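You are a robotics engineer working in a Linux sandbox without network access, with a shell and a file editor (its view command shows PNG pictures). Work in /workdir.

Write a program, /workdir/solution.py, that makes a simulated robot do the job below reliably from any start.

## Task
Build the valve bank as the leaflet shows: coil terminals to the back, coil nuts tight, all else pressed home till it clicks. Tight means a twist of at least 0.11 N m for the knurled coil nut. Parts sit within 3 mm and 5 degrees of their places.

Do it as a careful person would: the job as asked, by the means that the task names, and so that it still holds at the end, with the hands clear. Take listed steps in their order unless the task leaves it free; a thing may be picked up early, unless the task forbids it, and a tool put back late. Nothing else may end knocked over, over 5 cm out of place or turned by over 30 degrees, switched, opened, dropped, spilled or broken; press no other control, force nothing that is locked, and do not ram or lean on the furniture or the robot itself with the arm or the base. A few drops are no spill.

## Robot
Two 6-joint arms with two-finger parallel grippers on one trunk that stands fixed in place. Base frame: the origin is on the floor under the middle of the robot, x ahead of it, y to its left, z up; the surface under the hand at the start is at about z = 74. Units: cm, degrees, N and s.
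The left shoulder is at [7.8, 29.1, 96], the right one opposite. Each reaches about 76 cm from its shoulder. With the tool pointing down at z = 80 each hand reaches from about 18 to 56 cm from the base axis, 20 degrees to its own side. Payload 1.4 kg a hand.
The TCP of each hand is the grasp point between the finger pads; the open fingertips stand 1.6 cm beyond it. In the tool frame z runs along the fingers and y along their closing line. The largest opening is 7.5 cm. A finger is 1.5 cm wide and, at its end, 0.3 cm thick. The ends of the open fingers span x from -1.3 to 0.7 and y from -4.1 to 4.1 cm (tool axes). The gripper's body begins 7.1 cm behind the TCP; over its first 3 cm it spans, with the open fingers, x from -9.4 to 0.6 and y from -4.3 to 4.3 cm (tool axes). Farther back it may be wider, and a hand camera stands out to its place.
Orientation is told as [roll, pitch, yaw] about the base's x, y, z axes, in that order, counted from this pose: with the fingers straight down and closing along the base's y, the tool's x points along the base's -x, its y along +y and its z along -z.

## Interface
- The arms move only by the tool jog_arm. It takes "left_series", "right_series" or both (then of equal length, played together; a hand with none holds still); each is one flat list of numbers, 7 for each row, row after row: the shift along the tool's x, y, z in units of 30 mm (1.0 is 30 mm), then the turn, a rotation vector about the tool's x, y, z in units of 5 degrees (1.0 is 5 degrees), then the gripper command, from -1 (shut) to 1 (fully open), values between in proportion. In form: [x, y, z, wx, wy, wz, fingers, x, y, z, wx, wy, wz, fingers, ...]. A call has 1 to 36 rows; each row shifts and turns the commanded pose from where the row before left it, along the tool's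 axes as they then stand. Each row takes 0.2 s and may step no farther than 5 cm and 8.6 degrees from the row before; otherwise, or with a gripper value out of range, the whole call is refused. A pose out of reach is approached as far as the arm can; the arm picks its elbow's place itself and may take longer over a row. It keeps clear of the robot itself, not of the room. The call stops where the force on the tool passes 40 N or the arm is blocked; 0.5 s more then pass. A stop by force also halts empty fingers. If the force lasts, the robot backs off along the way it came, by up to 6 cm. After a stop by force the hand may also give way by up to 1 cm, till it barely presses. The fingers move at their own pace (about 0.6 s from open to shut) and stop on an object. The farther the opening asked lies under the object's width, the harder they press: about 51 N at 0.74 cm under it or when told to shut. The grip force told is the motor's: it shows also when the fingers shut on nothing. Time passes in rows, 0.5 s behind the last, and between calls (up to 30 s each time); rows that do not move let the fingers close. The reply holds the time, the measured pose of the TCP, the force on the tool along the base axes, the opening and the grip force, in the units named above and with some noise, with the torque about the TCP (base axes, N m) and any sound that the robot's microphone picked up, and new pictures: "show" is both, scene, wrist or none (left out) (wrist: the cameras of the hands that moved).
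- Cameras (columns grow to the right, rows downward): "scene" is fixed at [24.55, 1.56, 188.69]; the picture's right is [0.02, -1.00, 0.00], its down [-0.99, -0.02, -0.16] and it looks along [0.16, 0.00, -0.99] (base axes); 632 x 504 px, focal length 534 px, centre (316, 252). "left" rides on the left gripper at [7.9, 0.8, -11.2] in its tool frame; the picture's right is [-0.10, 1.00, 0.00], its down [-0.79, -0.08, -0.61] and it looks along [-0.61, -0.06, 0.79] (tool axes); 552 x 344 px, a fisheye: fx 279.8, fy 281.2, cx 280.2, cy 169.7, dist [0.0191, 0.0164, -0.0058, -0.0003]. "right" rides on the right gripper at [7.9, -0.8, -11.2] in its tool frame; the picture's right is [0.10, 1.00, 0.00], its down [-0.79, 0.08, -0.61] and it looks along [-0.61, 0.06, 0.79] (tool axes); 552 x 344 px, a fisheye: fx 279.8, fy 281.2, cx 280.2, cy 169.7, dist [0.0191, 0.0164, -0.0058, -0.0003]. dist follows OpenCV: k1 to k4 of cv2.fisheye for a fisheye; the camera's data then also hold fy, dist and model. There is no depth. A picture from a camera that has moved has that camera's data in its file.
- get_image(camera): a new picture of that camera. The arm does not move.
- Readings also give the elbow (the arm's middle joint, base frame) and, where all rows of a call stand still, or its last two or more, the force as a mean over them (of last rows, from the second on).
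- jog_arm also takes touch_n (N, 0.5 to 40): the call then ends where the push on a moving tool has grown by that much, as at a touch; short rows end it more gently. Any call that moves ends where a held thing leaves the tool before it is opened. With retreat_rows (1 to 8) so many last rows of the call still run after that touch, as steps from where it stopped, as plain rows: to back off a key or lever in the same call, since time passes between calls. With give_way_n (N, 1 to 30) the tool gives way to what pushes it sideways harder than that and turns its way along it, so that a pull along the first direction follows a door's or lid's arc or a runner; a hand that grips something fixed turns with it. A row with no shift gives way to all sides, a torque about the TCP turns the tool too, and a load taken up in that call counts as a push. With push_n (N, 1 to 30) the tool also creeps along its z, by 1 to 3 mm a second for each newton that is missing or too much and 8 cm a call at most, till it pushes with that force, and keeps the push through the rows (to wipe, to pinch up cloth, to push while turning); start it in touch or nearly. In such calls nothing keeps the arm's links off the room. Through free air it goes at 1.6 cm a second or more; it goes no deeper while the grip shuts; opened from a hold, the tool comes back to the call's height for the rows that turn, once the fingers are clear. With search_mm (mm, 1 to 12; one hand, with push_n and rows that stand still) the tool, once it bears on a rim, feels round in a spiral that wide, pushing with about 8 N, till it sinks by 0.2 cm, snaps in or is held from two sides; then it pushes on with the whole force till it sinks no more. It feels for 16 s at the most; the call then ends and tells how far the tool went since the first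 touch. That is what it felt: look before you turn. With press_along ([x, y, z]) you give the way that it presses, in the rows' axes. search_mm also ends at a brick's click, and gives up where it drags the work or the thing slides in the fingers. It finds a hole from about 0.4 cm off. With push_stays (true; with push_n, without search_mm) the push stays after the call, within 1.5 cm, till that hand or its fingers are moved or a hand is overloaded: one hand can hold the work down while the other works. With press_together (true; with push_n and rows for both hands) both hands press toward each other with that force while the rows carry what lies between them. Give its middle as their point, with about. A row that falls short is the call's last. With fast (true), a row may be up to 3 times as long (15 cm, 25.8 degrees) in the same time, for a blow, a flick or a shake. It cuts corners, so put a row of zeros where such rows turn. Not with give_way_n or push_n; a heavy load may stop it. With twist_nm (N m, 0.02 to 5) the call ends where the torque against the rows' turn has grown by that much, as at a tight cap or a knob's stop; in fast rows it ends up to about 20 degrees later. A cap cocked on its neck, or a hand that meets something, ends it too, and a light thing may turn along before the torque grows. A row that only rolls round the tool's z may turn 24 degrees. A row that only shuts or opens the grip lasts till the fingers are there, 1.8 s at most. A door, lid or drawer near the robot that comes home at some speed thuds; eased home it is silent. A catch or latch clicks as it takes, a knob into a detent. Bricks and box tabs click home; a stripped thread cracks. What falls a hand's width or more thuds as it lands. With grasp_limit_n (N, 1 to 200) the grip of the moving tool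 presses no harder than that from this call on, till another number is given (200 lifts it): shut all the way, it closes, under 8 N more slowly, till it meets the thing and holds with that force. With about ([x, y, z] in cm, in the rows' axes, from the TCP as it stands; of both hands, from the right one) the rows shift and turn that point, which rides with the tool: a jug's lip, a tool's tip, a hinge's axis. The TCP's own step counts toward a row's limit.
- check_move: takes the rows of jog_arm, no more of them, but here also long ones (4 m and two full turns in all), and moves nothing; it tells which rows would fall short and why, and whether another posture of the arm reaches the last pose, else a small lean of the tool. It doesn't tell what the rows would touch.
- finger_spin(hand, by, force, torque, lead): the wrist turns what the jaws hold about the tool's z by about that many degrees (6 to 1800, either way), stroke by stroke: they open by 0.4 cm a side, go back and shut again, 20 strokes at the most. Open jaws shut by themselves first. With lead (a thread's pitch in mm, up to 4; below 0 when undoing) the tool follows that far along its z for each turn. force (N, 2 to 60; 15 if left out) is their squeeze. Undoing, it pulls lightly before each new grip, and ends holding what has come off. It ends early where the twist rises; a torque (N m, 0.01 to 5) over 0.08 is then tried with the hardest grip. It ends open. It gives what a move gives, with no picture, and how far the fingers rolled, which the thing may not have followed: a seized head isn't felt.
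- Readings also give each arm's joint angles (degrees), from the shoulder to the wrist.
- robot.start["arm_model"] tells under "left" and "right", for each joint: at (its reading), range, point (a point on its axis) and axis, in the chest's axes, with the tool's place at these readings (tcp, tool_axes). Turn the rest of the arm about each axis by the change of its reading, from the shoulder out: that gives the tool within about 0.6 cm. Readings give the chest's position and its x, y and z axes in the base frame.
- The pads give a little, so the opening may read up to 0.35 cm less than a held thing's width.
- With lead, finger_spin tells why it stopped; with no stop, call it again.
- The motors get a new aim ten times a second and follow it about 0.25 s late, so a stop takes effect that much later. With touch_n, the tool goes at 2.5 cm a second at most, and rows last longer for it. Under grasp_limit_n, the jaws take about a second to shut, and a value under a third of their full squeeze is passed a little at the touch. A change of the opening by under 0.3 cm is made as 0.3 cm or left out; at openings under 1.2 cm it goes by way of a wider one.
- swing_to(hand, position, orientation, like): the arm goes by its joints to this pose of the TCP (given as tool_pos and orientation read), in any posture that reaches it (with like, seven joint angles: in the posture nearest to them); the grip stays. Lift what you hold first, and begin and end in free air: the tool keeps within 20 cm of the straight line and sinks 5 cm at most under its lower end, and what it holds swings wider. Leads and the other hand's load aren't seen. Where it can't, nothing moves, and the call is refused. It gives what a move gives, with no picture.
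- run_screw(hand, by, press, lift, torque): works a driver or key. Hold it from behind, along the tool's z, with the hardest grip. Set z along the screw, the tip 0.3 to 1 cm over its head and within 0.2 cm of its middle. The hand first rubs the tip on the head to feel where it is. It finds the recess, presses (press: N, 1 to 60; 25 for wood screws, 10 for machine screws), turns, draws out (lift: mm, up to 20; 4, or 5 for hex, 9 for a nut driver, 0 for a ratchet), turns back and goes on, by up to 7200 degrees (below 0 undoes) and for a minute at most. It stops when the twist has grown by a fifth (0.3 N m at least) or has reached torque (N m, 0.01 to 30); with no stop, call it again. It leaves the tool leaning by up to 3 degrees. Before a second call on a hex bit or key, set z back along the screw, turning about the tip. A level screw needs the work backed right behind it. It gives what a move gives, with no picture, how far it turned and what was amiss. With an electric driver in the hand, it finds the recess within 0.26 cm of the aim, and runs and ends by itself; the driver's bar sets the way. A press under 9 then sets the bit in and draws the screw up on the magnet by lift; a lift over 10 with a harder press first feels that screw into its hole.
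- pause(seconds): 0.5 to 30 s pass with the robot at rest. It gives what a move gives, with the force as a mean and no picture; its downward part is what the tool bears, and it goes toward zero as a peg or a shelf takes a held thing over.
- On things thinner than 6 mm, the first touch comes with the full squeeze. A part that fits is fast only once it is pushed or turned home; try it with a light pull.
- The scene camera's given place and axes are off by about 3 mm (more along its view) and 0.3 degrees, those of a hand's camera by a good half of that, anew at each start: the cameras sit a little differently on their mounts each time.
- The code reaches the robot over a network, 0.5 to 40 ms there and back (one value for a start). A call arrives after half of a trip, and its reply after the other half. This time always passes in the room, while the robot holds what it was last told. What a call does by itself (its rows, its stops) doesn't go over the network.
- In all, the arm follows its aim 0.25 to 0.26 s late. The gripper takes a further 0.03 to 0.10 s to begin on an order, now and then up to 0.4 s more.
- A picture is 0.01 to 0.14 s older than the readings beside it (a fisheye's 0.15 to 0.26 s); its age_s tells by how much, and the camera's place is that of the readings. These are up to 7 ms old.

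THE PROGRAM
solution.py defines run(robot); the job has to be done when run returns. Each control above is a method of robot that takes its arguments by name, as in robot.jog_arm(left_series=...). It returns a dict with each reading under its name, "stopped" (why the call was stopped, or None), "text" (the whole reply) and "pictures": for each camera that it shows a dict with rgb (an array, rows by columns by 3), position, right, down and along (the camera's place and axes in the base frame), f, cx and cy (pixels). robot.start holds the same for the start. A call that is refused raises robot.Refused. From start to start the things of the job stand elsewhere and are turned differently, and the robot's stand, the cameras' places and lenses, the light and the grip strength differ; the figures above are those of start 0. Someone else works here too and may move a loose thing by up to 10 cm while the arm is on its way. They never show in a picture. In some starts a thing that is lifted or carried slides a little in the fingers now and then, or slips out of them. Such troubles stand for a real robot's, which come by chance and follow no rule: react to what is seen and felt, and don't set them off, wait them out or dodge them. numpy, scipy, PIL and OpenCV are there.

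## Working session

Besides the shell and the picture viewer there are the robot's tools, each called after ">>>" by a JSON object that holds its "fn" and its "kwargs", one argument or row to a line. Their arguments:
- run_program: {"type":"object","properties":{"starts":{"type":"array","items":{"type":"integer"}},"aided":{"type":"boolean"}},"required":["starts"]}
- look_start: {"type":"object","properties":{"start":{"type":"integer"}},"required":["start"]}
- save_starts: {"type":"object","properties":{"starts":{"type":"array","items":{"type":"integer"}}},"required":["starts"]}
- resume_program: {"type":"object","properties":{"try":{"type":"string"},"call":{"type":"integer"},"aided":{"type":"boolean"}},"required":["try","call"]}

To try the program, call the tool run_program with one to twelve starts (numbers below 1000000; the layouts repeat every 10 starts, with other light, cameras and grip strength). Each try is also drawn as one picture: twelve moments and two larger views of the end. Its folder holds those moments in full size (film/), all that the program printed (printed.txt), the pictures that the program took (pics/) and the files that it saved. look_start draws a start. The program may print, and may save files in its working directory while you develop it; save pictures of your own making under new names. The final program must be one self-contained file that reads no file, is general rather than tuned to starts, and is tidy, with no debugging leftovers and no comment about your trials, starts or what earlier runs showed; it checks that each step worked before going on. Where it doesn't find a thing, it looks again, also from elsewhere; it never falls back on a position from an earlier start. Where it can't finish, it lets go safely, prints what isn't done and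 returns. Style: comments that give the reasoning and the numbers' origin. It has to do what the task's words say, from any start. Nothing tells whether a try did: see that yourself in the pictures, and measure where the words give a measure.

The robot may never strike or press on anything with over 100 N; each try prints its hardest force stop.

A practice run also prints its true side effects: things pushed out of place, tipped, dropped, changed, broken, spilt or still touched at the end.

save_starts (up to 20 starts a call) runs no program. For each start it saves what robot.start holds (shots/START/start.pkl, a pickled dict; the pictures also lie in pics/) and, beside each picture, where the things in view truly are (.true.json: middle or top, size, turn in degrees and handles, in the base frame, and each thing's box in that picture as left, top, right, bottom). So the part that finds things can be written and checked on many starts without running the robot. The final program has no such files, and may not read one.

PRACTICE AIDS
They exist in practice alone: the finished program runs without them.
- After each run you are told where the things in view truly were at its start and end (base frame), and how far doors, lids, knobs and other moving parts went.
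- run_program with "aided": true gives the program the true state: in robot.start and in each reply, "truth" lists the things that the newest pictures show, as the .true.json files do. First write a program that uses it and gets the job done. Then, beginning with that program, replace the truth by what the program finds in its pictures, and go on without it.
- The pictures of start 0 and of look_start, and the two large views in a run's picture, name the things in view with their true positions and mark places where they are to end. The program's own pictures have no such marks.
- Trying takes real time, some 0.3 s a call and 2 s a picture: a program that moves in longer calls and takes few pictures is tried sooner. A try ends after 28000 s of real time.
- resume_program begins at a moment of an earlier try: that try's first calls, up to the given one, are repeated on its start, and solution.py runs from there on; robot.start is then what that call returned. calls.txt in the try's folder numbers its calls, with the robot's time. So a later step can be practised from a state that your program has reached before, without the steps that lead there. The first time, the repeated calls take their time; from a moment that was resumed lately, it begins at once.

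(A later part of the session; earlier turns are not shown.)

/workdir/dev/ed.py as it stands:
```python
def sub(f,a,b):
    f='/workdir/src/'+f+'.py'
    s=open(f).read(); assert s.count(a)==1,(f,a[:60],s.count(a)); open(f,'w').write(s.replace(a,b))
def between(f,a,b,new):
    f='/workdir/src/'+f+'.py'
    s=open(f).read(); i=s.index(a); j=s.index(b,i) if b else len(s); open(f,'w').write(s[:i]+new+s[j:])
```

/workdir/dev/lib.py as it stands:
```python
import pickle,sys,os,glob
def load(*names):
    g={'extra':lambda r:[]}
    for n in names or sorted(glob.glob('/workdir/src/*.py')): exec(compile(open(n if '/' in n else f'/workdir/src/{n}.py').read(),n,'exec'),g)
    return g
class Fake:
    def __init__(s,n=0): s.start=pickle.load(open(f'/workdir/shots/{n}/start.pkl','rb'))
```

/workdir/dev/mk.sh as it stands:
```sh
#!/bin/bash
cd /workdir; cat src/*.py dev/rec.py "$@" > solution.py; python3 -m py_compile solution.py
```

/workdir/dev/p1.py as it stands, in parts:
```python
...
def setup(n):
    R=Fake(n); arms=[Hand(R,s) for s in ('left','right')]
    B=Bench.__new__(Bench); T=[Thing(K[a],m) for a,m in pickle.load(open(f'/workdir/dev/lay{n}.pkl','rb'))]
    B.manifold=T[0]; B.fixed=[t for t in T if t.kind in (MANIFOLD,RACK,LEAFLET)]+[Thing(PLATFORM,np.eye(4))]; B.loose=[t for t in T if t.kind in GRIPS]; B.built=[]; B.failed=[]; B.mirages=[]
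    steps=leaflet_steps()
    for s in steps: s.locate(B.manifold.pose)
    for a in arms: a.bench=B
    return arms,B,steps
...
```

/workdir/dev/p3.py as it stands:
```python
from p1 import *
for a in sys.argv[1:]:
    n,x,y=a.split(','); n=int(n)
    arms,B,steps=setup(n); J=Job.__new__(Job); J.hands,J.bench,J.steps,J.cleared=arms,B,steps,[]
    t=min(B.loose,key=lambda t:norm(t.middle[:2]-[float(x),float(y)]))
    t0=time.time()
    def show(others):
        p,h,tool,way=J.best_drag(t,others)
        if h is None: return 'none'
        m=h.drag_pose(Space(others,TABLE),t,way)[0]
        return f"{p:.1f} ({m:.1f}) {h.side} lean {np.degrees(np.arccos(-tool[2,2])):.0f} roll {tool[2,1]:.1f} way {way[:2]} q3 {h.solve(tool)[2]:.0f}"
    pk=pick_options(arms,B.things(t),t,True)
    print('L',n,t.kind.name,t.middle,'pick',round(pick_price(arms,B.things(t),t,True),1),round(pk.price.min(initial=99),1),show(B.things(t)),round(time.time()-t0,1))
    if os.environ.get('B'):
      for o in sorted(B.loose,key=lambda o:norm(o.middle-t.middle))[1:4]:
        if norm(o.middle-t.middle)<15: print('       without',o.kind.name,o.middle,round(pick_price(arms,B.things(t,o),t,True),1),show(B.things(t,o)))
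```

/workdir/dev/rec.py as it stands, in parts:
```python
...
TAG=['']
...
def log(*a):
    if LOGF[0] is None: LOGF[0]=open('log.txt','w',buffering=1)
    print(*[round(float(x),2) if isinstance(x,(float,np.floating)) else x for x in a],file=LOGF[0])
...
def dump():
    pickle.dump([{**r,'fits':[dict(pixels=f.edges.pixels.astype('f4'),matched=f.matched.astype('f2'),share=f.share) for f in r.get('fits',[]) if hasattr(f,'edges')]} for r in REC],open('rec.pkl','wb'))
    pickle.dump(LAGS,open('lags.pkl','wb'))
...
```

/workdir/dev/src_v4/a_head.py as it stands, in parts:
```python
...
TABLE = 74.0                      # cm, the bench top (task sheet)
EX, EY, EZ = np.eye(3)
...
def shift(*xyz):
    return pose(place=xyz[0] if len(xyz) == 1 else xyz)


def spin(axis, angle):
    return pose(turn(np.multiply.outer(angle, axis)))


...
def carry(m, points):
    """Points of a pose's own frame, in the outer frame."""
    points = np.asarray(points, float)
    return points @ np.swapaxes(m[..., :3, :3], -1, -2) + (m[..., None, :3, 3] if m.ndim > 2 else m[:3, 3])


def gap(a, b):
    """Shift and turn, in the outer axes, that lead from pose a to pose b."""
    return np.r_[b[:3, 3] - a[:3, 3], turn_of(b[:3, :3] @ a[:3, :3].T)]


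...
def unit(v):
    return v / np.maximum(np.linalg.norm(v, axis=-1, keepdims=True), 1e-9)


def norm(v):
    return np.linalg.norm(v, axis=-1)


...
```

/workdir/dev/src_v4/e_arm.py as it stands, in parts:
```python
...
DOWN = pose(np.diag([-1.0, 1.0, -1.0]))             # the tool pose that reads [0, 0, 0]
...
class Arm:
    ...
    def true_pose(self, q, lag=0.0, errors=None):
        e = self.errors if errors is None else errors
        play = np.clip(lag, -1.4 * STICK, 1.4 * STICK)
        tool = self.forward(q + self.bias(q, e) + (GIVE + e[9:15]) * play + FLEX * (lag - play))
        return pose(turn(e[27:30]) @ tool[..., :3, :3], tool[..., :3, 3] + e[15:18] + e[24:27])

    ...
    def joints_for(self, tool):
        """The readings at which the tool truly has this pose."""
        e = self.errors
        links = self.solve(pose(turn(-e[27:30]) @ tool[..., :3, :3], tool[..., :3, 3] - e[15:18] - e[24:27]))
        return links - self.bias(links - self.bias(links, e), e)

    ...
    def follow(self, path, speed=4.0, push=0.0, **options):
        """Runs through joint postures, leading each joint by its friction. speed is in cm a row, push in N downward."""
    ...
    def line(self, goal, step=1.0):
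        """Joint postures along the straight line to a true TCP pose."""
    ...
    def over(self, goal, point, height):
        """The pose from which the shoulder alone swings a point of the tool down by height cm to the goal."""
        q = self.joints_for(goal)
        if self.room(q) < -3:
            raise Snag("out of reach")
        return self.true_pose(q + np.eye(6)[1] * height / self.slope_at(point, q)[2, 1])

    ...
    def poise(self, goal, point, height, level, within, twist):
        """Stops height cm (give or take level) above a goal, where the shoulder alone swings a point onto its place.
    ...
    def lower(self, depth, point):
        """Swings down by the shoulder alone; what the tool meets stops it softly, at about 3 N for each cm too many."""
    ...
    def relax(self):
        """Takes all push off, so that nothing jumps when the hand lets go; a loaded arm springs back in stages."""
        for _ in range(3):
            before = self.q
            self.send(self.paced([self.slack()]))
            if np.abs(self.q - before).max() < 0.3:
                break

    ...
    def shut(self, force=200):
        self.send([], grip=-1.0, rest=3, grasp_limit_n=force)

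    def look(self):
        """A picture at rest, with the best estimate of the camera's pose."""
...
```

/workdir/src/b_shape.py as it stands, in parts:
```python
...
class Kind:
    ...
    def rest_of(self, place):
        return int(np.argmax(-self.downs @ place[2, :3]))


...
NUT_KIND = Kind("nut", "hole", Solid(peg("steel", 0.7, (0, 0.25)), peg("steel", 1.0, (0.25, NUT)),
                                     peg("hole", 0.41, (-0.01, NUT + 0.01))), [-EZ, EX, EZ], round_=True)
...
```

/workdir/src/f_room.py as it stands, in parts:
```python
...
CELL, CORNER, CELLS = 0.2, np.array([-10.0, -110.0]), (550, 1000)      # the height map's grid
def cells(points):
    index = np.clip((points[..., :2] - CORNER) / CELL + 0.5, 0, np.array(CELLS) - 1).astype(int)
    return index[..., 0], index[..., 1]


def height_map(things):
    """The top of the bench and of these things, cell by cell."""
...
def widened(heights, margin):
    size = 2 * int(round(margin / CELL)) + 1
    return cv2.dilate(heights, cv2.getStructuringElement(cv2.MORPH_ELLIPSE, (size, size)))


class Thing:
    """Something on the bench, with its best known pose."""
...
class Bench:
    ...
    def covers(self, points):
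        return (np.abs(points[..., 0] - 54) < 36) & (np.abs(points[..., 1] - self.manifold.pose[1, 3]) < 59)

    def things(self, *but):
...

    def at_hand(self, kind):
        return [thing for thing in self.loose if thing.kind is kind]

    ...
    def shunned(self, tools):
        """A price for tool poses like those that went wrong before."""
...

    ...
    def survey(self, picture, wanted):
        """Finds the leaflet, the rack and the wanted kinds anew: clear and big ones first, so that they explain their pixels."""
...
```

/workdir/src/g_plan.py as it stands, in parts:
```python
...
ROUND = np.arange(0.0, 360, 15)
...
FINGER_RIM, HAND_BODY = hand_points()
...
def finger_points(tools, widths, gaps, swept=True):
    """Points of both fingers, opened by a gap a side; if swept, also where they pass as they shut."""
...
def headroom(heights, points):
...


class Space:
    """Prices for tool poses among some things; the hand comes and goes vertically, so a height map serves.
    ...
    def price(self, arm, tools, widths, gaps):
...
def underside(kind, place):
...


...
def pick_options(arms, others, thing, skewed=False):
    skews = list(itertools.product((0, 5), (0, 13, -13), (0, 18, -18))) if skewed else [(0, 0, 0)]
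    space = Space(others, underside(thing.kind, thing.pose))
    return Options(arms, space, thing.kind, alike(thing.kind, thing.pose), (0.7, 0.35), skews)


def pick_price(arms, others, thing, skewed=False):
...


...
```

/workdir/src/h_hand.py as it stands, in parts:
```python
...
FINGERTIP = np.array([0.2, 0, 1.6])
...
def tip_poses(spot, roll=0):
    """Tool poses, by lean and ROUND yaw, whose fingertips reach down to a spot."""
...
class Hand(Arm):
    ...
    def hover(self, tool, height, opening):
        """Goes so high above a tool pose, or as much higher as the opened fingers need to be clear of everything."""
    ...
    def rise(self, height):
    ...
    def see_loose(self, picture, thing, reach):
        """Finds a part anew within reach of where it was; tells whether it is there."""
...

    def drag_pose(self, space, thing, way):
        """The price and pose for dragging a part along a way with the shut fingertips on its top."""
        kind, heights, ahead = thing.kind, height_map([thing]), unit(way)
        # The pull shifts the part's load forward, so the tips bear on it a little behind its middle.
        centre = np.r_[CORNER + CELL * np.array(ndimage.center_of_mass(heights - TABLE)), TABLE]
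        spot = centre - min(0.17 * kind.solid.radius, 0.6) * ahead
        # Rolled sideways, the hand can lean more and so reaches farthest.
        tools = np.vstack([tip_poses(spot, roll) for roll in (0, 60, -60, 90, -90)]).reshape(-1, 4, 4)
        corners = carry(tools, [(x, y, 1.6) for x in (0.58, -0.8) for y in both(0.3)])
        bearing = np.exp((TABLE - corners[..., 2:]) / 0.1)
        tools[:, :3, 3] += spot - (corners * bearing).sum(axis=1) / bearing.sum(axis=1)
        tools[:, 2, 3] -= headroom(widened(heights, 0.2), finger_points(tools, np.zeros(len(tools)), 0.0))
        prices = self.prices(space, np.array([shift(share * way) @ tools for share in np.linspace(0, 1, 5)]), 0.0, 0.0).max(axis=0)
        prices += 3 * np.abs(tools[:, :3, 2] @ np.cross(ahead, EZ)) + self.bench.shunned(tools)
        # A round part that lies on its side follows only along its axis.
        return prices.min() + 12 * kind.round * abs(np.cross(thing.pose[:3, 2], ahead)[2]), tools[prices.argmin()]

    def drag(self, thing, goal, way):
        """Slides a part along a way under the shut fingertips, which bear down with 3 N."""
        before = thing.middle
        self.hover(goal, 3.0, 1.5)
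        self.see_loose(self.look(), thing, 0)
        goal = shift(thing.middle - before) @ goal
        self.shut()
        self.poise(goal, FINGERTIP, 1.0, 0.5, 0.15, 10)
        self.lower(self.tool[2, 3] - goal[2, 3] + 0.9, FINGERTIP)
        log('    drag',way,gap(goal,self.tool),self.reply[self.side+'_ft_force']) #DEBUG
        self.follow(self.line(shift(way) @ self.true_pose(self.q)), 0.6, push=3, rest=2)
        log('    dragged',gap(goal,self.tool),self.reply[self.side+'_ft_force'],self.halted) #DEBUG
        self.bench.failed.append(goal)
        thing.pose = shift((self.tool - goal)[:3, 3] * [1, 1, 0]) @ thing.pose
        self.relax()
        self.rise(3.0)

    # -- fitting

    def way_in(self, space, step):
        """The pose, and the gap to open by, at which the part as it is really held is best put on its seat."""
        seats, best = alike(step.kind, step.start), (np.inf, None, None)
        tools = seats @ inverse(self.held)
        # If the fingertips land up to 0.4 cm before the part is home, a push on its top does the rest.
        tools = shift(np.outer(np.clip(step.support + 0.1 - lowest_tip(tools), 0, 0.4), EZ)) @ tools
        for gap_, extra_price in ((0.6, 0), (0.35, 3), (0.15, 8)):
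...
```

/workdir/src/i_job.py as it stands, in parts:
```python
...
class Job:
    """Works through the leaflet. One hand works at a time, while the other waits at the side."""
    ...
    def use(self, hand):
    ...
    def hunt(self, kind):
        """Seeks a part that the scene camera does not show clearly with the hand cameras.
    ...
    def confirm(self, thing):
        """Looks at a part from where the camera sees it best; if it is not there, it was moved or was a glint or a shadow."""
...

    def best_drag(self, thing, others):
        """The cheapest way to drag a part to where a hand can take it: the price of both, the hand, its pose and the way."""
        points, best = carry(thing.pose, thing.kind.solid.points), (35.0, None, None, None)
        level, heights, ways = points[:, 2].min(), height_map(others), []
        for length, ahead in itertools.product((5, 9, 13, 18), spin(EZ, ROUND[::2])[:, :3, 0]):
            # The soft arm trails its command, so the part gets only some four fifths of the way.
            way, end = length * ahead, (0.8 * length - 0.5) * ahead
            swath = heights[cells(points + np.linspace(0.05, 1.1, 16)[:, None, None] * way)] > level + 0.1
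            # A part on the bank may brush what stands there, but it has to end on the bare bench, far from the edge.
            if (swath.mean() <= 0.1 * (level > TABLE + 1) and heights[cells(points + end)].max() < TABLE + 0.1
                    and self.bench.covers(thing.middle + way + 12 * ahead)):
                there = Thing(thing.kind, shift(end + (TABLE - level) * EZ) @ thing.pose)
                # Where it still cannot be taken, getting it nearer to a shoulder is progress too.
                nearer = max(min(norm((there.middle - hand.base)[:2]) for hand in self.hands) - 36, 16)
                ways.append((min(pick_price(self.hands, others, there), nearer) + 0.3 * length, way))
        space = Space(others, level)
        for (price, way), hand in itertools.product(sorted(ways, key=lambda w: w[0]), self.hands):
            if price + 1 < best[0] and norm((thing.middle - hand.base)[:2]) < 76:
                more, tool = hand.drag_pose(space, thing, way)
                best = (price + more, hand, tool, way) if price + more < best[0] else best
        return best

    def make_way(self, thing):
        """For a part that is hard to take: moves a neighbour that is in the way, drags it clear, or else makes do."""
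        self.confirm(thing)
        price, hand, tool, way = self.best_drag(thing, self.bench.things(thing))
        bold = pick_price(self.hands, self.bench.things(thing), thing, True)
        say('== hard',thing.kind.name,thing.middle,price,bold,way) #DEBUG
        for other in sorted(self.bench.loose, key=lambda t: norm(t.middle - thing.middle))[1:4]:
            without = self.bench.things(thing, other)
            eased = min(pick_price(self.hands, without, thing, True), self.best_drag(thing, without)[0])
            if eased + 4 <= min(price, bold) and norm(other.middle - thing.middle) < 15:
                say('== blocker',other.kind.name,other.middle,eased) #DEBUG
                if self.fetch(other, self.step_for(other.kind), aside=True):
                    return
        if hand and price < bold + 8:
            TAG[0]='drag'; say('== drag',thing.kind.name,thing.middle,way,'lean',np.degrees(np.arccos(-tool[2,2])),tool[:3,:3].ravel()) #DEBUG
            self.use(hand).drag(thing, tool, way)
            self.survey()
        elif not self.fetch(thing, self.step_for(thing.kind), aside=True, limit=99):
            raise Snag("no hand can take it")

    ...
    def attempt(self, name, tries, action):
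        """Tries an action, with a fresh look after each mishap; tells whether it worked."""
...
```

```bash
cd /workdir; for s in 1 7 8 4; do echo == $s; grep -h "drag \|dragged\|look.*drag" runs/025_start$s/log.txt | cut -c1-170; done; sed -n 1,200p runs/025_start7/calls.txt | sed -n 28,45p | cut -c1-260
```

```text
== 1
    look 8 drag 111.7
    drag [-4.5  -7.79  0.  ] [-0.05  0.21  0.26 -0.03  0.06  0.14] [0.2, -0.1, 3.1]
    dragged [-5.53 -6.7  -1.26  1.25  2.59  0.9 ] [5.8, 0.7, -1.6] 
    look 11 drag 169.8
    drag [-4.5   7.79  0.  ] [-0.12  0.14 -0.05 -0.57 -0.21 -0.3 ] [-2.2, -1.3, 2.2]
    dragged [-3.39  6.73  0.11 -1.08 -2.12 -2.33] [6.8, 1.8, 0.4] 
    look 14 drag 229.0
    drag [-4.33  2.5   0.  ] [-0.22 -0.07 -0.07  0.27  0.06  0.37] [-6.8, -0.6, 2.8]
    dragged [-5.31  1.7  -1.71 -0.3   2.18 -0.48] [6.0, -0.7, -0.5] 
    look 17 drag 282.4
    drag [-5.  0.  0.] [-0.03  0.19 -0.11 -0.24  0.14  0.09] [-1.9, -0.5, 1.5]
    dragged [-5.89  0.31 -1.63  0.27  2.14  0.13] [6.6, 0.6, -1.5] 
    look 20 drag 334.9
    drag [-4.5   7.79  0.  ] [-0.07 -0.08 -0.04 -1.07  0.16 -0.6 ] [-2.5, 1.2, 1.0]
    dragged [-6.03  7.07 -2.19 -1.98  3.61 -1.08] [5.4, -1.7, -1.7] 
== 7
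    look 8 drag 100.0
    drag [-9.  0.  0.] [ 0.05 -0.22  0.11  0.39 -0.05  0.42] [-1.4, -0.5, 2.1]
    dragged [-10.04  -0.2   -1.89   0.16   2.99   0.71] [4.3, 0.1, -2.7] 
    look 11 drag 158.6
    drag [-7.79 -4.5   0.  ] [-0.11  0.02 -0.02 -0.12  0.97 -0.45] [-5.5, 1.6, 2.3]
    dragged [-8.25 -2.93 -1.92  1.76  3.03  1.07] [6.7, -0.6, -1.9] 
    look 14 drag 217.2
    drag [-4.33  2.5   0.  ] [ 0.03 -0.06  0.15 -0.48  0.63 -1.22] [-2.7, 0.8, 1.7]
    dragged [-4.23  2.09 -0.08 -0.69  0.02 -1.21] [5.7, -3.1, -0.3] 
    look 17 drag 273.1
    drag [-2.5   4.33  0.  ] [-0.02 -0.17 -0.08  0.05 -0.17 -0.31] [-1.5, 0.2, 2.6]
    dragged [-2.41  3.11 -0.27 -1.25 -0.69 -1.45] [5.8, -2.9, 1.0] 
    look 20 drag 327.3
    drag [-2.5   4.33  0.  ] [-0.06 -0.2  -0.02  0.29  0.03 -0.17] [-3.8, 1.3, 2.3]
    dragged [-2.59  2.98 -0.19 -1.13 -0.18 -1.34] [6.4, -2.8, 1.1] 
== 8
    look 8 drag 110.6
    drag [-7.79  4.5   0.  ] [-0.11  0.17 -0.2   0.2   0.45 -0.3 ] [-3.6, 1.3, 3.1]
    dragged [-8.3   4.22 -1.14  0.05  1.4  -0.71] [4.7, -3.1, -1.4] 
    look 11 drag 164.7
    drag [-4.33  2.5   0.  ] [ 0.04  0.11 -0.16 -0.17  0.15 -0.32] [-2.9, 1.4, 2.3]
    dragged [-4.83  1.89 -1.17 -0.15  1.22 -1.63] [5.0, -3.6, 0.6] 
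    look 14 drag 222.4
    drag [-4.33 -2.5   0.  ] [-0.16  0.36 -0.49  0.6   0.7  -0.04] [-4.3, 2.5, 1.4]
    dragged [-3.78 -0.73 -1.21  2.03 -0.2   2.07] [6.4, -1.9, -1.6] 
    look 17 drag 271.6
    drag [-5.  0.  0.] [-0.11  0.06 -0.47  0.18  0.45  0.08] [-0.5, 1.2, 2.2]
    dragged [-4.19  0.81 -1.11  1.   -0.62  1.54] [6.2, -3.5, -0.8] 
    look 20 drag 318.2
    drag [-9.  0.  0.] [-0.09 -0.23 -0.1   0.62 -0.04  0.49] [-5.2, 0.7, 2.2]
    dragged [-10.68   0.41  -2.09   0.81   4.12   0.76] [5.8, 0.7, -2.6] 
== 4
    look 8 drag 108.4
    drag [-9.  0.  0.] [ 0.06 -0.16  0.06  0.17 -0.24  0.37] [-3.2, 0.5, 1.6]
    dragged [-9.19  0.59 -1.07  0.56  1.21  1.6 ] [5.9, -0.7, -1.5] 
    look 11 drag 165.7
    drag [-2.5   4.33  0.  ] [-0.17  0.2  -0.28 -0.58  0.69  0.29] [-2.9, 0.6, 1.3]
    dragged [-2.86  2.79 -1.18 -3.49  1.38 -1.36] [5.9, -2.0, 0.2] 
    look 14 drag 217.5
    drag [-2.5  -4.33  0.  ] [-0.04  0.11 -0.01 -0.17  0.21  0.3 ] [-1.9, 0.6, 1.4]
    dragged [-2.7  -3.39 -1.17  1.38  0.71  1.25] [6.9, -0.1, -0.2] 
    look 17 drag 273.5
    drag [-4.33 -2.5   0.  ] [-0.   -0.24 -0.01 -0.2  -0.01 -0.22] [-3.6, -2.1, 2.8]
    dragged [-3.94 -2.58 -0.1  -0.04 -1.09 -0.08] [5.1, 1.7, 0.4] 
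    look 20 drag 324.2
    drag [-4.33  2.5   0.  ] [-0.05 -0.23 -0.19  0.27  0.23  0.1 ] [-5.9, -1.8, 2.5]
    dragged [-4.61  1.38 -0.99 -1.11  0.65 -0.76] [5.1, 0.1, -1.8] 
28 72.9 s swing_to
29 73.6 s jog_arm
30 74.7 s jog_arm
31 80.7 s jog_arm
32 81.4 s swing_to
33 82.1 s jog_arm
34 83.2 s jog_arm
35 86.5 s jog_arm
36 87.2 s swing_to
37 88.0 s jog_arm
38 92.5 s jog_arm
39 98.5 s jog_arm
40 99.2 s swing_to
41 100.0 s jog_arm
42 101.3 s jog_arm
43 103.1 s jog_arm
44 104.0 s jog_arm
45 105.3 s jog_arm
```

```bash
cd /workdir/dev; grep -h "== drag\|dragged" ../runs/02[0-4]*/log.txt | cut -c1-190; cat > p6.py <<'E'
from p1 import *
D=[]
for n in range(10):
    arms,B,steps=setup(n)
    for t in B.loose:
        a=min(arms,key=lambda h:norm(t.middle-h.base)); D.append((round(float(norm((t.middle-a.base)[:2])),1),n,t.kind.name[:6]))
print(sorted(D)[::-1][:25])
arms,B,steps=setup(0); sp=Space([],TABLE); a=arms[1]
for tilt in (0,13,20,27,35):
  s=''
  for lean in range(45,71,5):
    best={}
    for r in np.arange(64,76,0.25):
      for yaw in (0,10,-10):
        c=a.base*[1,1,0]+[r,0,TABLE+0.7]
        t=shift(c)@spin(EZ,yaw)@spin(EX,tilt)@DOWN@spin(EY,-lean)@shift(-0.2,0,-1.25)
        p=sp.price(a,t[None],np.array([2.05]),np.array([0.5]))[0]; q=a.joints_for(t)[2]
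        low=finger_points(t[None],np.array([2.05]),0.5)[...,2].min()
        cam=carry(t,HAND_BODY)[:,2].min()-TABLE
        for lim in (28,35,42):
            if q>lim: best[lim]=(float(r),round(float(cam),1))
    s+=f' L{lean}: '+'/'.join(str(best.get(l,(0,0))[0]) for l in (28,35,42))+f' c{best[28][1]}'
  print(tilt,s)
E
python3 p6.py
```

```text
== drag yellow valve [62.57  1.18 75.1 ] [-4.   -6.93  0.  ] 5.33
    dragged [-4.88 -7.   -1.75 -0.71  2.42  1.28] [5.0, 3.7, -1.7]
== drag plate [66.71 -2.58 74.89] [-4.    6.93  0.  ] 9.89
    dragged [-4.    5.94 -0.1  -1.34 -0.22 -1.86] [5.3, -3.6, 0.4]
== drag nut [53.25  0.33 78.11] [-8.  0.  0.] 2.91
== drag nut [52.94  0.33 78.11] [-8.  0.  0.] 2.91
== drag nut [53.09  0.33 78.11] [-8.  0.  0.] 2.91
== drag nut [52.48  0.49 78.11] [-8.  0.  0.] 2.84
== drag nut [53.25  0.33 78.11] [-8.  0.  0.] 2.91
== drag nut [53.25  0.33 78.11] [-8.  0.  0.] 2.91
== drag nut [53.39  0.33 78.11] [-8.  0.  0.] 2.91
== drag nut [53.09  0.33 78.11] [-8.  0.  0.] 2.91
== drag nut [52.48  0.33 78.11] [-8.  0.  0.] 2.86
== drag nut [52.94  0.48 78.11] [-8.  0.  0.] 2.91
== drag orange valve [77.05 24.65 75.1 ] [-12.   0.   0.] 5.87
    dragged [-13.15   0.23  -1.97   0.49   3.94   1.  ] [3.6, -0.3, -3.4]
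== drag stopper [ 45.02 -19.45  78.14] [-12.   0.   0.] 3.6
== drag stopper [ 45.01 -19.19  78.14] [-12.   0.   0.] 3.6
== drag stopper [ 45.01 -19.2   78.14] [-12.   0.   0.] 3.6
== drag plate [68.35  6.68 74.9 ] [-10.39  -6.     0.  ] 14.04
    dragged [-9.33 -5.3  -0.19  0.67 -1.21  2.63] [5.3, -0.6, 1.1]
== drag nut [ 70.28 -55.92  74.61] [-8.   13.86  0.  ] 5.3
    dragged [-1.07  0.67 -1.04  0.55 -0.03  0.73] [-4.4, 0.9, 0.6]
== drag nut [ 70.54 -56.04  74.61] [-10.39   6.     0.  ] 5.3
    dragged [-0.91  0.68  0.15 -0.55 -1.5  -0.03] [-1.8, 0.5, 0.5]
== drag nut [ 71.29 -56.78  74.61] [-10.39   6.     0.  ] 5.31
== drag nut [ 71.29 -56.78  74.61] [-10.39   6.     0.  ] 5.31
== drag nut [ 71.3  -56.78  74.61] [-10.39   6.     0.  ] 5.32
== drag nut [ 48.23 -10.19  78.11] [-8.  0.  0.] 2.8
== drag nut [ 48.08 -10.2   78.11] [-8.  0.  0.] 2.8
== drag nut [ 48.08 -10.2   78.11] [-8.  0.  0.] 2.8
== drag plate [68.35  6.68 74.9 ] [-10.39  -6.     0.  ] 18.67 [np.float64(0.8111111111111109), np.float64(inf)]
== drag stopper [ 68.98 -57.42  74.63] [-3.46  2.    0.  ] 5.63 [np.float64(inf), np.float64(0.7211936844664975)]
    dragged [-3.19  1.57 -0.33 -2.01 -1.62 -0.98] [5.3, -2.9, 0.3]
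== drag blue valve [51.35 13.66 75.1 ] [3.46 2.   0.  ] 2.4 [np.float64(0.027777777777777755), np.float64(0.9111756584735744)]
    dragged [ 1.7   0.8  -0.52 -0.29  3.23 -1.16] [-9.5, 0.6, 4.9]
== drag nut [ 70.28 -55.93  74.61] [-6.   10.39  0.  ] 6.83 [np.float64(inf), np.float64(5.394523484545111)]
    dragged [-6.85  9.49 -1.68 -0.28  1.68 -1.65] [4.7, -2.5, -2.2]
== drag nut [ 48.38 -10.19  78.11] [-8.  0.  0.] 3.6 [np.float64(2.0000000000000004), np.float64(1.6944444444444446)]
== drag nut [ 48.84 -10.18  78.11] [-8.  0.  0.] 4.01 [np.float64(2.0000000000000004), np.float64(2.0000000000000004)]
== drag nut [ 48.38 -10.19  78.11] [-8.  0.  0.] 3.6 [np.float64(2.0000000000000004), np.float64(1.6944444444444446)]
== drag nut [ 48.38 -10.19  78.11] [-8.  0.  0.] 3.6 [np.float64(2.0000000000000004), np.float64(1.6944444444444446)]
== drag nut [ 48.68 -10.19  78.11] [-8.  0.  0.] 3.71 [np.float64(2.0000000000000004), np.float64(1.6944444444444446)]
== drag nut [ 48.38 -10.19  78.11] [-8.  0.  0.] 3.6 [np.float64(2.0000000000000004), np.float64(1.6944444444444446)]
== drag coil [58.84 -5.01 75.07] [-0. -5.  0.] lean 25.0 [ 0.52 -0.83  0.21 -0.83 -0.43  0.37 -0.21 -0.37 -0.91]
    dragged [-0.81 -4.1  -1.33  1.23  2.22  0.54] [5.7, 4.7, 0.2] 
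== drag nut [44.47 -0.53 78.5 ] [-5.  0.  0.] lean 25.0 [-0.91  0.    0.42  0.    1.    0.   -0.42  0.   -0.91]
    dragged [-4.93  0.5  -1.28  1.54 -0.2   0.83] [4.4, -4.1, -0.8] 
== drag nut [47.98  9.15 78.5 ] [-13.   0.   0.] lean 20.0 [-0.98  0.03  0.17 -0.03  0.95 -0.3  -0.17 -0.3  -0.94]
    dragged [-13.61   0.73  -1.27   2.4    2.09   0.  ] [4.3, -0.1, -2.0] 
== drag plate [66.59 -2.71 74.89] [-4.5   7.79  0.  ] lean 40.0 [-0.38  0.66  0.64  0.87  0.5   0.   -0.32  0.56 -0.77]
    dragged [-3.47  4.61 -1.01 -4.44 -1.07 -4.54] [5.4, -0.9, 2.2] 
== drag plate [66.82 -1.92 74.9 ] [-4.5   7.79  0.  ] lean 40.0 [-0.38  0.66  0.64  0.87  0.5   0.   -0.32  0.56 -0.77]
    dragged [-4.8   6.39 -1.14 -3.54  0.94 -0.6 ] [-0.9, -2.2, 0.0] 
== drag plate [67.02 -1.02 74.89] [-4.5   7.79  0.  ] lean 45.0 [ 0.57  0.74  0.35  0.74 -0.28 -0.61 -0.35  0.61 -0.71]
    dragged [-4.37  6.72  0.06 -0.44 -1.   -1.01] [6.2, -3.4, 0.5] 
== drag nut [66.96 -9.16 74.61] [-2.5  -4.33  0.  ] lean 45.0 [-0.71  0.5   0.5   0.71  0.5   0.5  -0.    0.71 -0.71]
    dragged [-3.01 -3.2  -1.28  0.64  0.72  2.04] [7.4, 1.8, -2.2] 
== drag nut [50.51  9.73 78.5 ] [-9.  0.  0.] lean 5.0 [-0.   -1.    0.08 -1.   -0.   -0.04  0.04 -0.08 -1.  ]
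    dragged [-9.84  0.58 -1.42  2.72  2.18  2.27] [4.2, -1.2, -1.2] 
== drag nut [54.71  9.6  78.5 ] [-18.   0.   0.] lean 35.0 [-0.62 -0.56  0.55 -0.73  0.67 -0.15 -0.29 -0.5  -0.82]
    dragged [-19.07   0.97  -1.76   2.54   3.67  -0.4 ] [2.8, -1.3, -0.9] 
== drag plate [68.38  6.99 74.9 ] [-4.33  2.5   0.  ] lean 40.0 [-0.26 -0.74  0.62 -0.97  0.2  -0.17 -0.   -0.64 -0.77]
    dragged [-4.06  1.45  0.12 -0.77 -1.52 -0.19] [5.5, -2.6, 0.9] 
== drag plate [72.25 26.46 74.9 ] [-15.59   9.     0.  ] lean 50.0 [ 0.15  0.73  0.66  0.91  0.15 -0.38 -0.38  0.66 -0.64]
    dragged [-15.11   8.3    0.23   0.63  -1.29  -0.56] [4.3, -1.0, 0.3] 
== drag coil [59.61  1.18 75.26] [-2.5  -4.33  0.  ] lean 35.0 [ 0.55 -0.79  0.29 -0.79 -0.36  0.5  -0.29 -0.5  -0.82]
    dragged [-2.69 -3.69 -0.19  0.8   0.19  1.02] [4.3, 2.8, 0.5] 
[(69.5, 7, 'orange'), (69.3, 8, 'nut'), (69.3, 7, 'yellow'), (68.7, 7, 'stoppe'), (66.6, 9, 'plate'), (66.6, 8, 'plate'), (66.6, 1, 'plate'), (66.0, 1, 'nipple'), (65.9, 0, 'orange'), (65.8, 4, 'nut'), (65.5, 3, 'nipple'), (64.7, 1, 'nut'), (64.4, 6, 'coil'), (63.3, 0, 'yellow'), (63.2, 6, 'yellow'), (62.9, 3, 'nut'), (62.8, 8, 'stoppe'), (62.8, 1, 'silenc'), (62.7, 6, 'stoppe'), (61.9, 2, 'orange'), (61.8, 1, 'yellow'), (61.7, 4, 'stoppe'), (61.5, 5, 'gauge'), (61.4, 4, 'silenc'), (61.4, 0, 'coil')]
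0  L45: 67.75/67.25/66.5 c2.8 L50: 69.5/69.0/68.25 c1.6 L55: 71.0/70.5/69.75 c0.3 L60: 72.5/72.0/71.25 c-1.2 L65: 73.75/73.25/72.5 c-2.7 L70: 74.5/74.0/73.5 c-4.1
13  L45: 68.25/67.75/67.0 c2.2 L50: 70.0/69.5/68.75 c1.1 L55: 71.5/71.0/70.25 c-0.3 L60: 72.75/72.25/71.5 c-1.7 L65: 73.75/73.25/72.75 c-3.1 L70: 74.75/74.25/73.5 c-4.5
20  L45: 68.5/68.0/67.5 c1.9 L50: 70.25/69.75/69.0 c0.8 L55: 71.75/71.25/70.5 c-0.5 L60: 73.0/72.5/71.75 c-1.9 L65: 74.0/73.5/72.75 c-3.3 L70: 75.0/74.25/73.75 c-4.6
27  L45: 68.75/68.25/67.75 c1.5 L50: 70.5/70.0/69.25 c0.4 L55: 72.0/71.5/70.75 c-0.8 L60: 73.25/72.75/72.0 c-2.1 L65: 74.25/73.75/73.0 c-3.4 L70: 75.0/74.5/73.75 c-4.7
35  L45: 69.0/68.5/68.0 c1.1 L50: 70.75/70.25/69.5 c0.1 L55: 72.0/71.5/71.0 c-1.0 L60: 73.25/72.75/72.0 c-2.2 L65: 74.25/73.75/73.0 c-3.4 L70: 75.0/74.5/73.75 c-4.6
```

```bash
cd /workdir; PYTHONPATH=dev python3 - <<'E'
from ed import *
between('h_hand','    def drag_pose(','    # -- fitting','''    def drag_pose(self, space, thing, way):
        """The price and pose for moving a part along a way with the shut fingers, and how hard they are to bear down."""
        kind, heights, ahead, level = thing.kind, height_map([thing]), unit(way), underside(thing.kind, thing.pose)
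        centre, height = np.r_[CORNER + CELL * np.array(ndimage.center_of_mass(heights - TABLE)), level], heights.max() - level
        # Best is a push with an upright face of the fingers, which may lean across the way: their flat edge or either back.
        heading = np.degrees(np.arctan2(ahead[1], ahead[0]))
        beside = (spin(EZ, heading) @ spin(EX, np.arange(-57.5, 58, 5))[:, None] @ DOWN @ spin(EZ, np.array([180.0, 90, 270]))).reshape(-1, 4, 4)
        beside[:, 2, 3] = level + 0.1 - finger_points(beside, np.zeros(len(beside)), 0.0)[..., 2].min(axis=1)
        # Their middle line passes behind the part's middle, at half its height or 0.8 cm.
        along = (level + min(height / 2, 0.8) - beside[:, 2, 3]) / beside[:, 2, 2]
        beside[:, :2, 3] = centre[:2] - along[:, None] * beside[:, :2, 2]
        backs = shift(-np.outer(np.arange(1, 8, 0.2), ahead))[:, None] @ beside
        touch = headroom(widened(heights, 0.6), finger_points(backs.reshape(-1, 4, 4), np.zeros(len(beside) * len(backs)), 0.0)) < 0
        beside = backs[np.argmin(touch.reshape(len(backs), -1), axis=0), np.arange(len(beside))]
        # A drag by the top reaches farther, but the tips often slip, and a small part may tip over.
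        atop = np.vstack([tip_poses(centre - min(0.17 * kind.solid.radius, 0.6) * ahead, roll) for roll in (0, 60, -60, 90, -90)])
        atop = atop.reshape(-1, 4, 4)
        atop[:, 2, 3] -= headroom(widened(heights, 0.2), finger_points(atop, np.zeros(len(atop)), 0.0))
        tools = np.vstack([beside, atop])
        prices = self.prices(space, np.array([shift(share * way) @ tools for share in np.linspace(0, 1, 5)]), 0.0, 0.0).max(axis=0)
        prices += self.bench.shunned(tools) + (np.arange(len(tools)) >= len(beside)) * (14 if kind.round else 7)
        return prices.min(), tools[prices.argmin()], 1.5 if prices.argmin() < len(beside) else 6.0

    def drag(self, thing, goal, way, force):
        """Slides a part along a way with the shut fingertips, which bear down with so many N."""
        before = thing.middle
        self.hover(goal, 3.0, 1.5)
        self.see_loose(self.look(), thing, 0)
        goal = shift(thing.middle - before) @ goal
        self.shut()
        self.poise(goal, FINGERTIP, 1.0, 0.5, 0.15, 10)
        self.lower(self.tool[2, 3] - goal[2, 3] + 0.9, FINGERTIP)
        log('    drag',way,force,gap(goal,self.tool),self.reply[self.side+'_ft_force']) #DEBUG
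        self.bench.failed.append(goal)
        self.follow(self.line(shift(way) @ self.true_pose(self.q)), 0.6, push=force, rest=2)
        log('    dragged',gap(goal,self.tool),self.reply[self.side+'_ft_force'],self.halted) #DEBUG
        self.relax()
        self.rise(3.0)

''')
sub('g_plan','itertools.product((0, 5), (0, 13, -13), (0, 18, -18))','itertools.product((0, 2.5, 5), (0, 13, -13), (0, 18, -18))')
between('i_job','    def best_drag(','    def make_way(','''    def best_drag(self, thing, others):
        """The cheapest way to drag a part to where a hand can take it: the price of both, the hand, its pose, the way and the force."""
        points, best = carry(thing.pose, thing.kind.solid.points), (40.0, None, None, None, None)
        level, heights, ways = points[:, 2].min(), height_map(others), []
        for length, ahead in itertools.product((6, 10, 16), spin(EZ, ROUND)[:, :3, 0]):
            # The fingers start 1 cm off and the soft arm trails its command, so the part gets some 2 cm less far.
            way, end = length * ahead, (length - 2) * ahead
            swath = heights[cells(points + np.linspace(0.05, 1.0, 16)[:, None, None] * way)] > level + 0.1
            # A part on the bank may brush what stands there, but it has to end on the bare bench, far from the edge.
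            if (swath.mean() <= 0.1 * (level > TABLE + 1) and heights[cells(points + end)].max() < TABLE + 0.1
                    and self.bench.covers(thing.middle + way + 12 * ahead)):
                there = Thing(thing.kind, shift(end + (TABLE - level) * EZ) @ thing.pose)
                # Where it still cannot be taken, getting it nearer to a shoulder is progress too.
                nearer = max(min(norm((there.middle - hand.base)[:2]) for hand in self.hands) - 40, 16)
                ways.append((min(pick_price(self.hands, others, there), nearer) + 0.3 * length, way))
        space = Space(others, level)
        for (price, way), hand in itertools.product(sorted(ways, key=lambda w: w[0]), self.hands):
            if price + 1 < best[0] and norm((thing.middle - hand.base)[:2]) < 76:
                more, tool, force = hand.drag_pose(space, thing, way)
                best = (price + more, hand, tool, way, force) if price + more < best[0] else best
        return best

''')
sub('i_job','price, hand, tool, way = self.best_drag','price, hand, tool, way, force = self.best_drag')
sub('i_job','.drag(thing, tool, way)','.drag(thing, tool, way, force)')
E
cd dev; sed -i 's/p,h,tool,way=J/p,h,tool,way,force=J/; s/way {way\[:2\]}/way {way[:2]} F{force}/' p3.py; python3 p3.py 1,67.6,-9.3 1,66.6,-2.7 1,71.5,-35.8 8,70.7,-55.9 8,68.3,6.9 7,69,-57.4 7,75,25 7,72,10 9,72.4,26.3 4,69.7,-46 0,72,32 6,66,0
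```

```text
L 1 nut [67.2 -9.1 74.6] pick 9.8 8.6 13.6 (4.0) right lean 37 roll -0.6 way [ 2.6 -9.7] F1.5 q3 54 9.1
L 1 plate [66.7 -2.6 74.9] pick inf 99.0 18.2 (7.8) right lean 40 roll 0.6 way [-5.   8.7] F6.0 q3 59 3.2
L 1 nipple [ 71.8 -35.8  74.8] pick 7.6 6.4 11.0 (1.6) right lean 42 roll -0.7 way [-2.6 -9.7] F1.5 q3 48 7.9
L 8 nut [ 70.3 -55.9  74.6] pick inf 99.0 20.5 (14.6) right lean 45 roll 0.7 way [-7.1  7.1] F6.0 q3 50 9.5
L 8 plate [68.3  6.7 74.9] pick inf 99.0 17.3 (7.2) left lean 40 roll -0.6 way [-11.3 -11.3] F6.0 q3 56 4.0
L 7 stopper [ 69.  -57.4  74.6] pick inf 99.0 20.4 (14.2) right lean 45 roll -0.7 way [-5.2  3. ] F6.0 q3 56 9.5
L 7 orange valve [75.3 24.8 75.1] pick 29.3 25.8 14.6 (7.1) left lean 50 roll -0.8 way [-15.5   4.1] F6.0 q3 63 4.5
L 7 yellow valve [72.5 10.4 75.1] pick 7.3 3.8 16.1 (8.2) left lean 55 roll 0.7 way [-13.9  -8. ] F6.0 q3 53 5.1
L 9 plate [72.5 26.3 74.9] pick inf 99.0 15.0 (7.1) left lean 45 roll 0.7 way [-15.5   4.1] F6.0 q3 65 6.2
L 4 nut [ 69.8 -46.1  74.6] pick 4.5 3.3 7.3 (1.0) right lean 48 roll 0.7 way [0. 6.] F1.5 q3 54 10.3
L 0 orange valve [71.9 32.2 75.1] pick 12.5 6.4 11.0 (0.8) left lean 53 roll -0.8 way [-1.6 -5.8] F1.5 q3 48 7.8
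L 6 yellow valve [63.6 -4.  75.1] pick 3.7 0.9 8.0 (1.9) right lean 32 roll -0.5 way [ 1.6 -5.8] F1.5 q3 45 4.9
```

```bash
cd /workdir/dev; B=1 python3 p3.py 8,70.7,-55.9 8,68.3,6.9 7,69,-57.4 1,66.6,-2.7 9,72.4,26.3 7,75,25
```

```text
L 8 nut [ 70.3 -55.9  74.6] pick inf 99.0 20.5 (14.6) right lean 45 roll 0.7 way [-7.1  7.1] F6.0 q3 50 10.1
       without stopper [ 63.3 -55.7  74.6] inf 20.5 (14.6) right lean 45 roll 0.7 way [-7.1  7.1] F6.0 q3 50
L 8 plate [68.3  6.7 74.9] pick inf 99.0 17.3 (7.2) left lean 40 roll -0.6 way [-11.3 -11.3] F6.0 q3 56 4.5
       without coil [61.2 11.5 75.3] inf 13.8 (7.1) left lean 45 roll 0.7 way [-13.9   8. ] F6.0 q3 65
       without coil [57.4  6.8 75.3] inf 17.3 (7.2) left lean 40 roll -0.6 way [-11.3 -11.3] F6.0 q3 56
       without blue valve [63.6 20.4 75.1] inf 17.3 (7.2) left lean 40 roll -0.6 way [-11.3 -11.3] F6.0 q3 56
L 7 stopper [ 69.  -57.4  74.6] pick inf 99.0 20.4 (14.2) right lean 45 roll -0.7 way [-5.2  3. ] F6.0 q3 56 9.0
L 1 plate [66.7 -2.6 74.9] pick inf 99.0 18.2 (7.8) right lean 40 roll 0.6 way [-5.   8.7] F6.0 q3 59 3.3
       without nut [67.2 -9.1 74.6] inf 16.5 (4.9) right lean 38 roll 0.6 way [-2.6  9.7] F1.5 q3 54
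L 9 plate [72.5 26.3 74.9] pick inf 99.0 15.0 (7.1) left lean 45 roll 0.7 way [-15.5   4.1] F6.0 q3 65 5.8
L 7 orange valve [75.3 24.8 75.1] pick 29.3 25.8 14.6 (7.1) left lean 50 roll -0.8 way [-15.5   4.1] F6.0 q3 63 4.6
       without coil [66.2 18.8 75.3] 29.3 14.6 (7.1) left lean 50 roll 0.8 way [-15.5   4.1] F6.0 q3 65
       without yellow valve [72.5 10.4 75.1] 29.3 14.6 (7.1) left lean 50 roll -0.8 way [-15.5   4.1] F6.0 q3 63
```

View /workdir/shots/8/pics/000_scene.png

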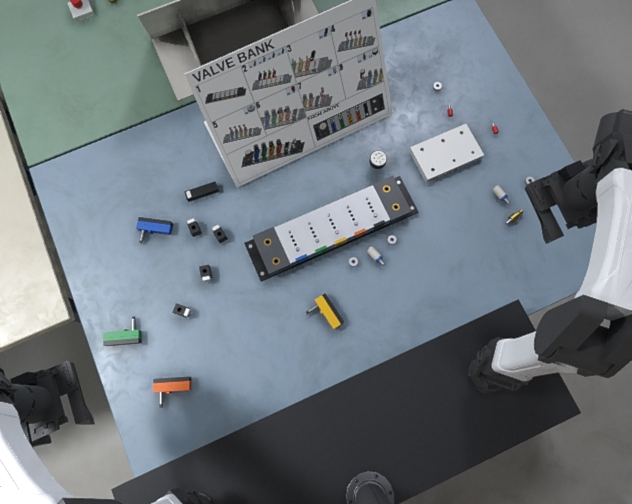

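```bash
cd /workdir; PYTHONPATH=dev python3 - <<'E'
from ed import *
between('h_hand','        # Best is a push with an upright face','    def drag(self','''        # Best is a push with an upright face of the fingers, which may lean across the way: their flat edge or either back.
        # Leaning along the way they overhang the part, and may jam it; rolled sideways, they reach farthest like that.
        leans, rolls = np.arange(-57.5, 58, 5), DOWN @ spin(EZ, np.array([180.0, 90, 270]))
        beside = np.vstack([spin(EX, leans)[:, None] @ rolls, spin(EY, leans[leans > 0])[:, None] @ rolls]).reshape(-1, 4, 4)
        overhang = np.maximum(-beside[:, 0, 2], 0)
        beside = spin(EZ, np.degrees(np.arctan2(ahead[1], ahead[0]))) @ beside
        beside[:, 2, 3] = level + 0.1 - finger_points(beside, np.zeros(len(beside)), 0.0)[..., 2].min(axis=1)
        # Their middle line passes behind the part's middle, at half its height or 0.8 cm.
        along = (level + min(height / 2, 0.8) - beside[:, 2, 3]) / beside[:, 2, 2]
        beside[:, :2, 3] = centre[:2] - along[:, None] * beside[:, :2, 2]
        backs = shift(-np.outer(np.arange(1, 9, 0.2), ahead))[:, None] @ beside
        touch = headroom(widened(heights, 0.4), finger_points(backs.reshape(-1, 4, 4), np.zeros(len(beside) * len(backs)), 0.0)) < 0
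        beside = backs[np.argmin(touch.reshape(len(backs), -1), axis=0), np.arange(len(beside))]
        # A drag by the top needs the least reach, but the tips often slip, and a small part may tip over.
        atop = np.vstack([tip_poses(centre - min(0.35 * kind.solid.radius, 0.6) * ahead, roll) for roll in (0, 60, -60, 90, -90)])
        atop = atop.reshape(-1, 4, 4)
        atop[:, 2, 3] -= headroom(widened(heights, 0.2), finger_points(atop, np.zeros(len(atop)), 0.0))
        tools = np.vstack([beside, atop])
        prices = self.prices(space, np.array([shift(share * way) @ tools for share in np.linspace(0, 1, 5)]), 0.0, 0.0).max(axis=0)
        prices += self.bench.shunned(tools) + np.r_[3 * overhang, np.full(len(atop), 14 if kind.round else 7)]
        prices += np.r_[FAM[0]*(overhang<0.02)+FAM[1]*(overhang>=0.02),np.full(len(atop),FAM[2])] #DEBUG
        return prices.min(), tools[prices.argmin()], 1.5 if prices.argmin() < len(beside) else 6.0

''')
E
echo "FAM=[0,0,0]" >> dev/rec.py; sed -i "s/g={'extra':lambda r:\[\]}/g={'extra':lambda r:[],'FAM':[0,0,0]}/" dev/lib.py; cd dev;  B=1 python3 p3.py 8,70.7,-55.9 8,68.3,6.9 7,69,-57.4 1,66.6,-2.7 9,72.4,26.3 7,75,25
```

```text
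L 8 nut [ 70.3 -55.9  74.6] pick inf 99.0 17.9 (12.0) right lean 48 roll 0.7 way [-7.1  7.1] F1.5 q3 36 10.8
       without stopper [ 63.3 -55.7  74.6] inf 15.9 (10.0) right lean 48 roll -0.7 way [-10.   0.] F1.5 q3 34
L 8 plate [68.3  6.7 74.9] pick inf 99.0 17.3 (7.2) left lean 40 roll -0.6 way [-11.3 -11.3] F6.0 q3 56 4.6
       without coil [61.2 11.5 75.3] inf 13.8 (7.1) left lean 45 roll 0.7 way [-13.9   8. ] F6.0 q3 65
       without coil [57.4  6.8 75.3] inf 17.3 (7.2) left lean 40 roll -0.6 way [-11.3 -11.3] F6.0 q3 56
       without blue valve [63.6 20.4 75.1] inf 17.3 (7.2) left lean 40 roll -0.6 way [-11.3 -11.3] F6.0 q3 56
L 7 stopper [ 69.  -57.4  74.6] pick inf 99.0 12.2 (6.0) right lean 48 roll -0.7 way [-5.8  1.6] F1.5 q3 43 9.3
L 1 plate [66.7 -2.6 74.9] pick inf 99.0 18.2 (7.8) right lean 40 roll 0.6 way [-5.   8.7] F6.0 q3 59 3.4
       without nut [67.2 -9.1 74.6] inf 16.6 (5.0) right lean 38 roll 0.6 way [-2.6  9.7] F1.5 q3 54
L 9 plate [72.5 26.3 74.9] pick inf 99.0 13.2 (5.4) left lean 42 roll 0.7 way [-15.5   4.1] F1.5 q3 39 6.1
L 7 orange valve [75.3 24.8 75.1] pick 29.3 25.8 14.6 (7.1) left lean 50 roll -0.8 way [-15.5   4.1] F6.0 q3 63 4.7
       without coil [66.2 18.8 75.3] 29.3 14.6 (7.1) left lean 50 roll 0.8 way [-15.5   4.1] F6.0 q3 65
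       without yellow valve [72.5 10.4 75.1] 29.3 14.6 (7.1) left lean 50 roll -0.8 way [-15.5   4.1] F6.0 q3 63
```

```bash
cd /workdir; cat > dev/e31.py <<'E'

def build(self):
    self.attempt("survey", 3, self.survey)
    for hand in self.hands[::-1]: self.use(hand)
    far=sorted(self.bench.loose,key=lambda t:-min(norm((t.middle-h.base)[:2]) for h in self.hands)-10*(t.kind is NUT_KIND))[:6]
    for k,(kind,mid) in enumerate([(t.kind,t.middle) for t in far]):
      for fam in ([0,0,0],[0,30,30] if k%2 else [30,0,30]):
        def act():
            nonlocal mid
            FAM[:]=fam
            thing=min(self.bench.at_hand(kind),key=lambda t:norm(t.middle-mid))
            self.confirm(thing)
            price,hand,tool,way,force=self.best_drag(thing,self.bench.things(thing))
            if hand is None: return print(kind.name,mid,'no drag')
            a=thing.middle; TAG[0]='drag'
            self.use(hand).drag(thing,tool,way,force); self.bench.loose.remove(thing)
            self.survey()
            if not self.bench.at_hand(kind): self.hunt(kind)
            n=min(self.bench.at_hand(kind),key=lambda t:norm(t.middle-a-way/2)); mid=n.middle
            print(kind.name[:6],a[:2].round(),'top' if force>2 else 'hook' if tool[:3,2]@unit(way)<-0.02 else 'side','way',way[:2].round(1),'lean',round(np.degrees(np.arccos(-tool[2,2]))),'roll',tool[2,1].round(1),'moved',(n.middle-a)[:2].round(1),'rest',kind.rest_of(n.pose))
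        self.attempt(kind.name,1,act); dump()
    for s in self.steps: s.done=True
Job.build=build
E
dev/mk.sh dev/e31.py
```

```text
(no output)
```

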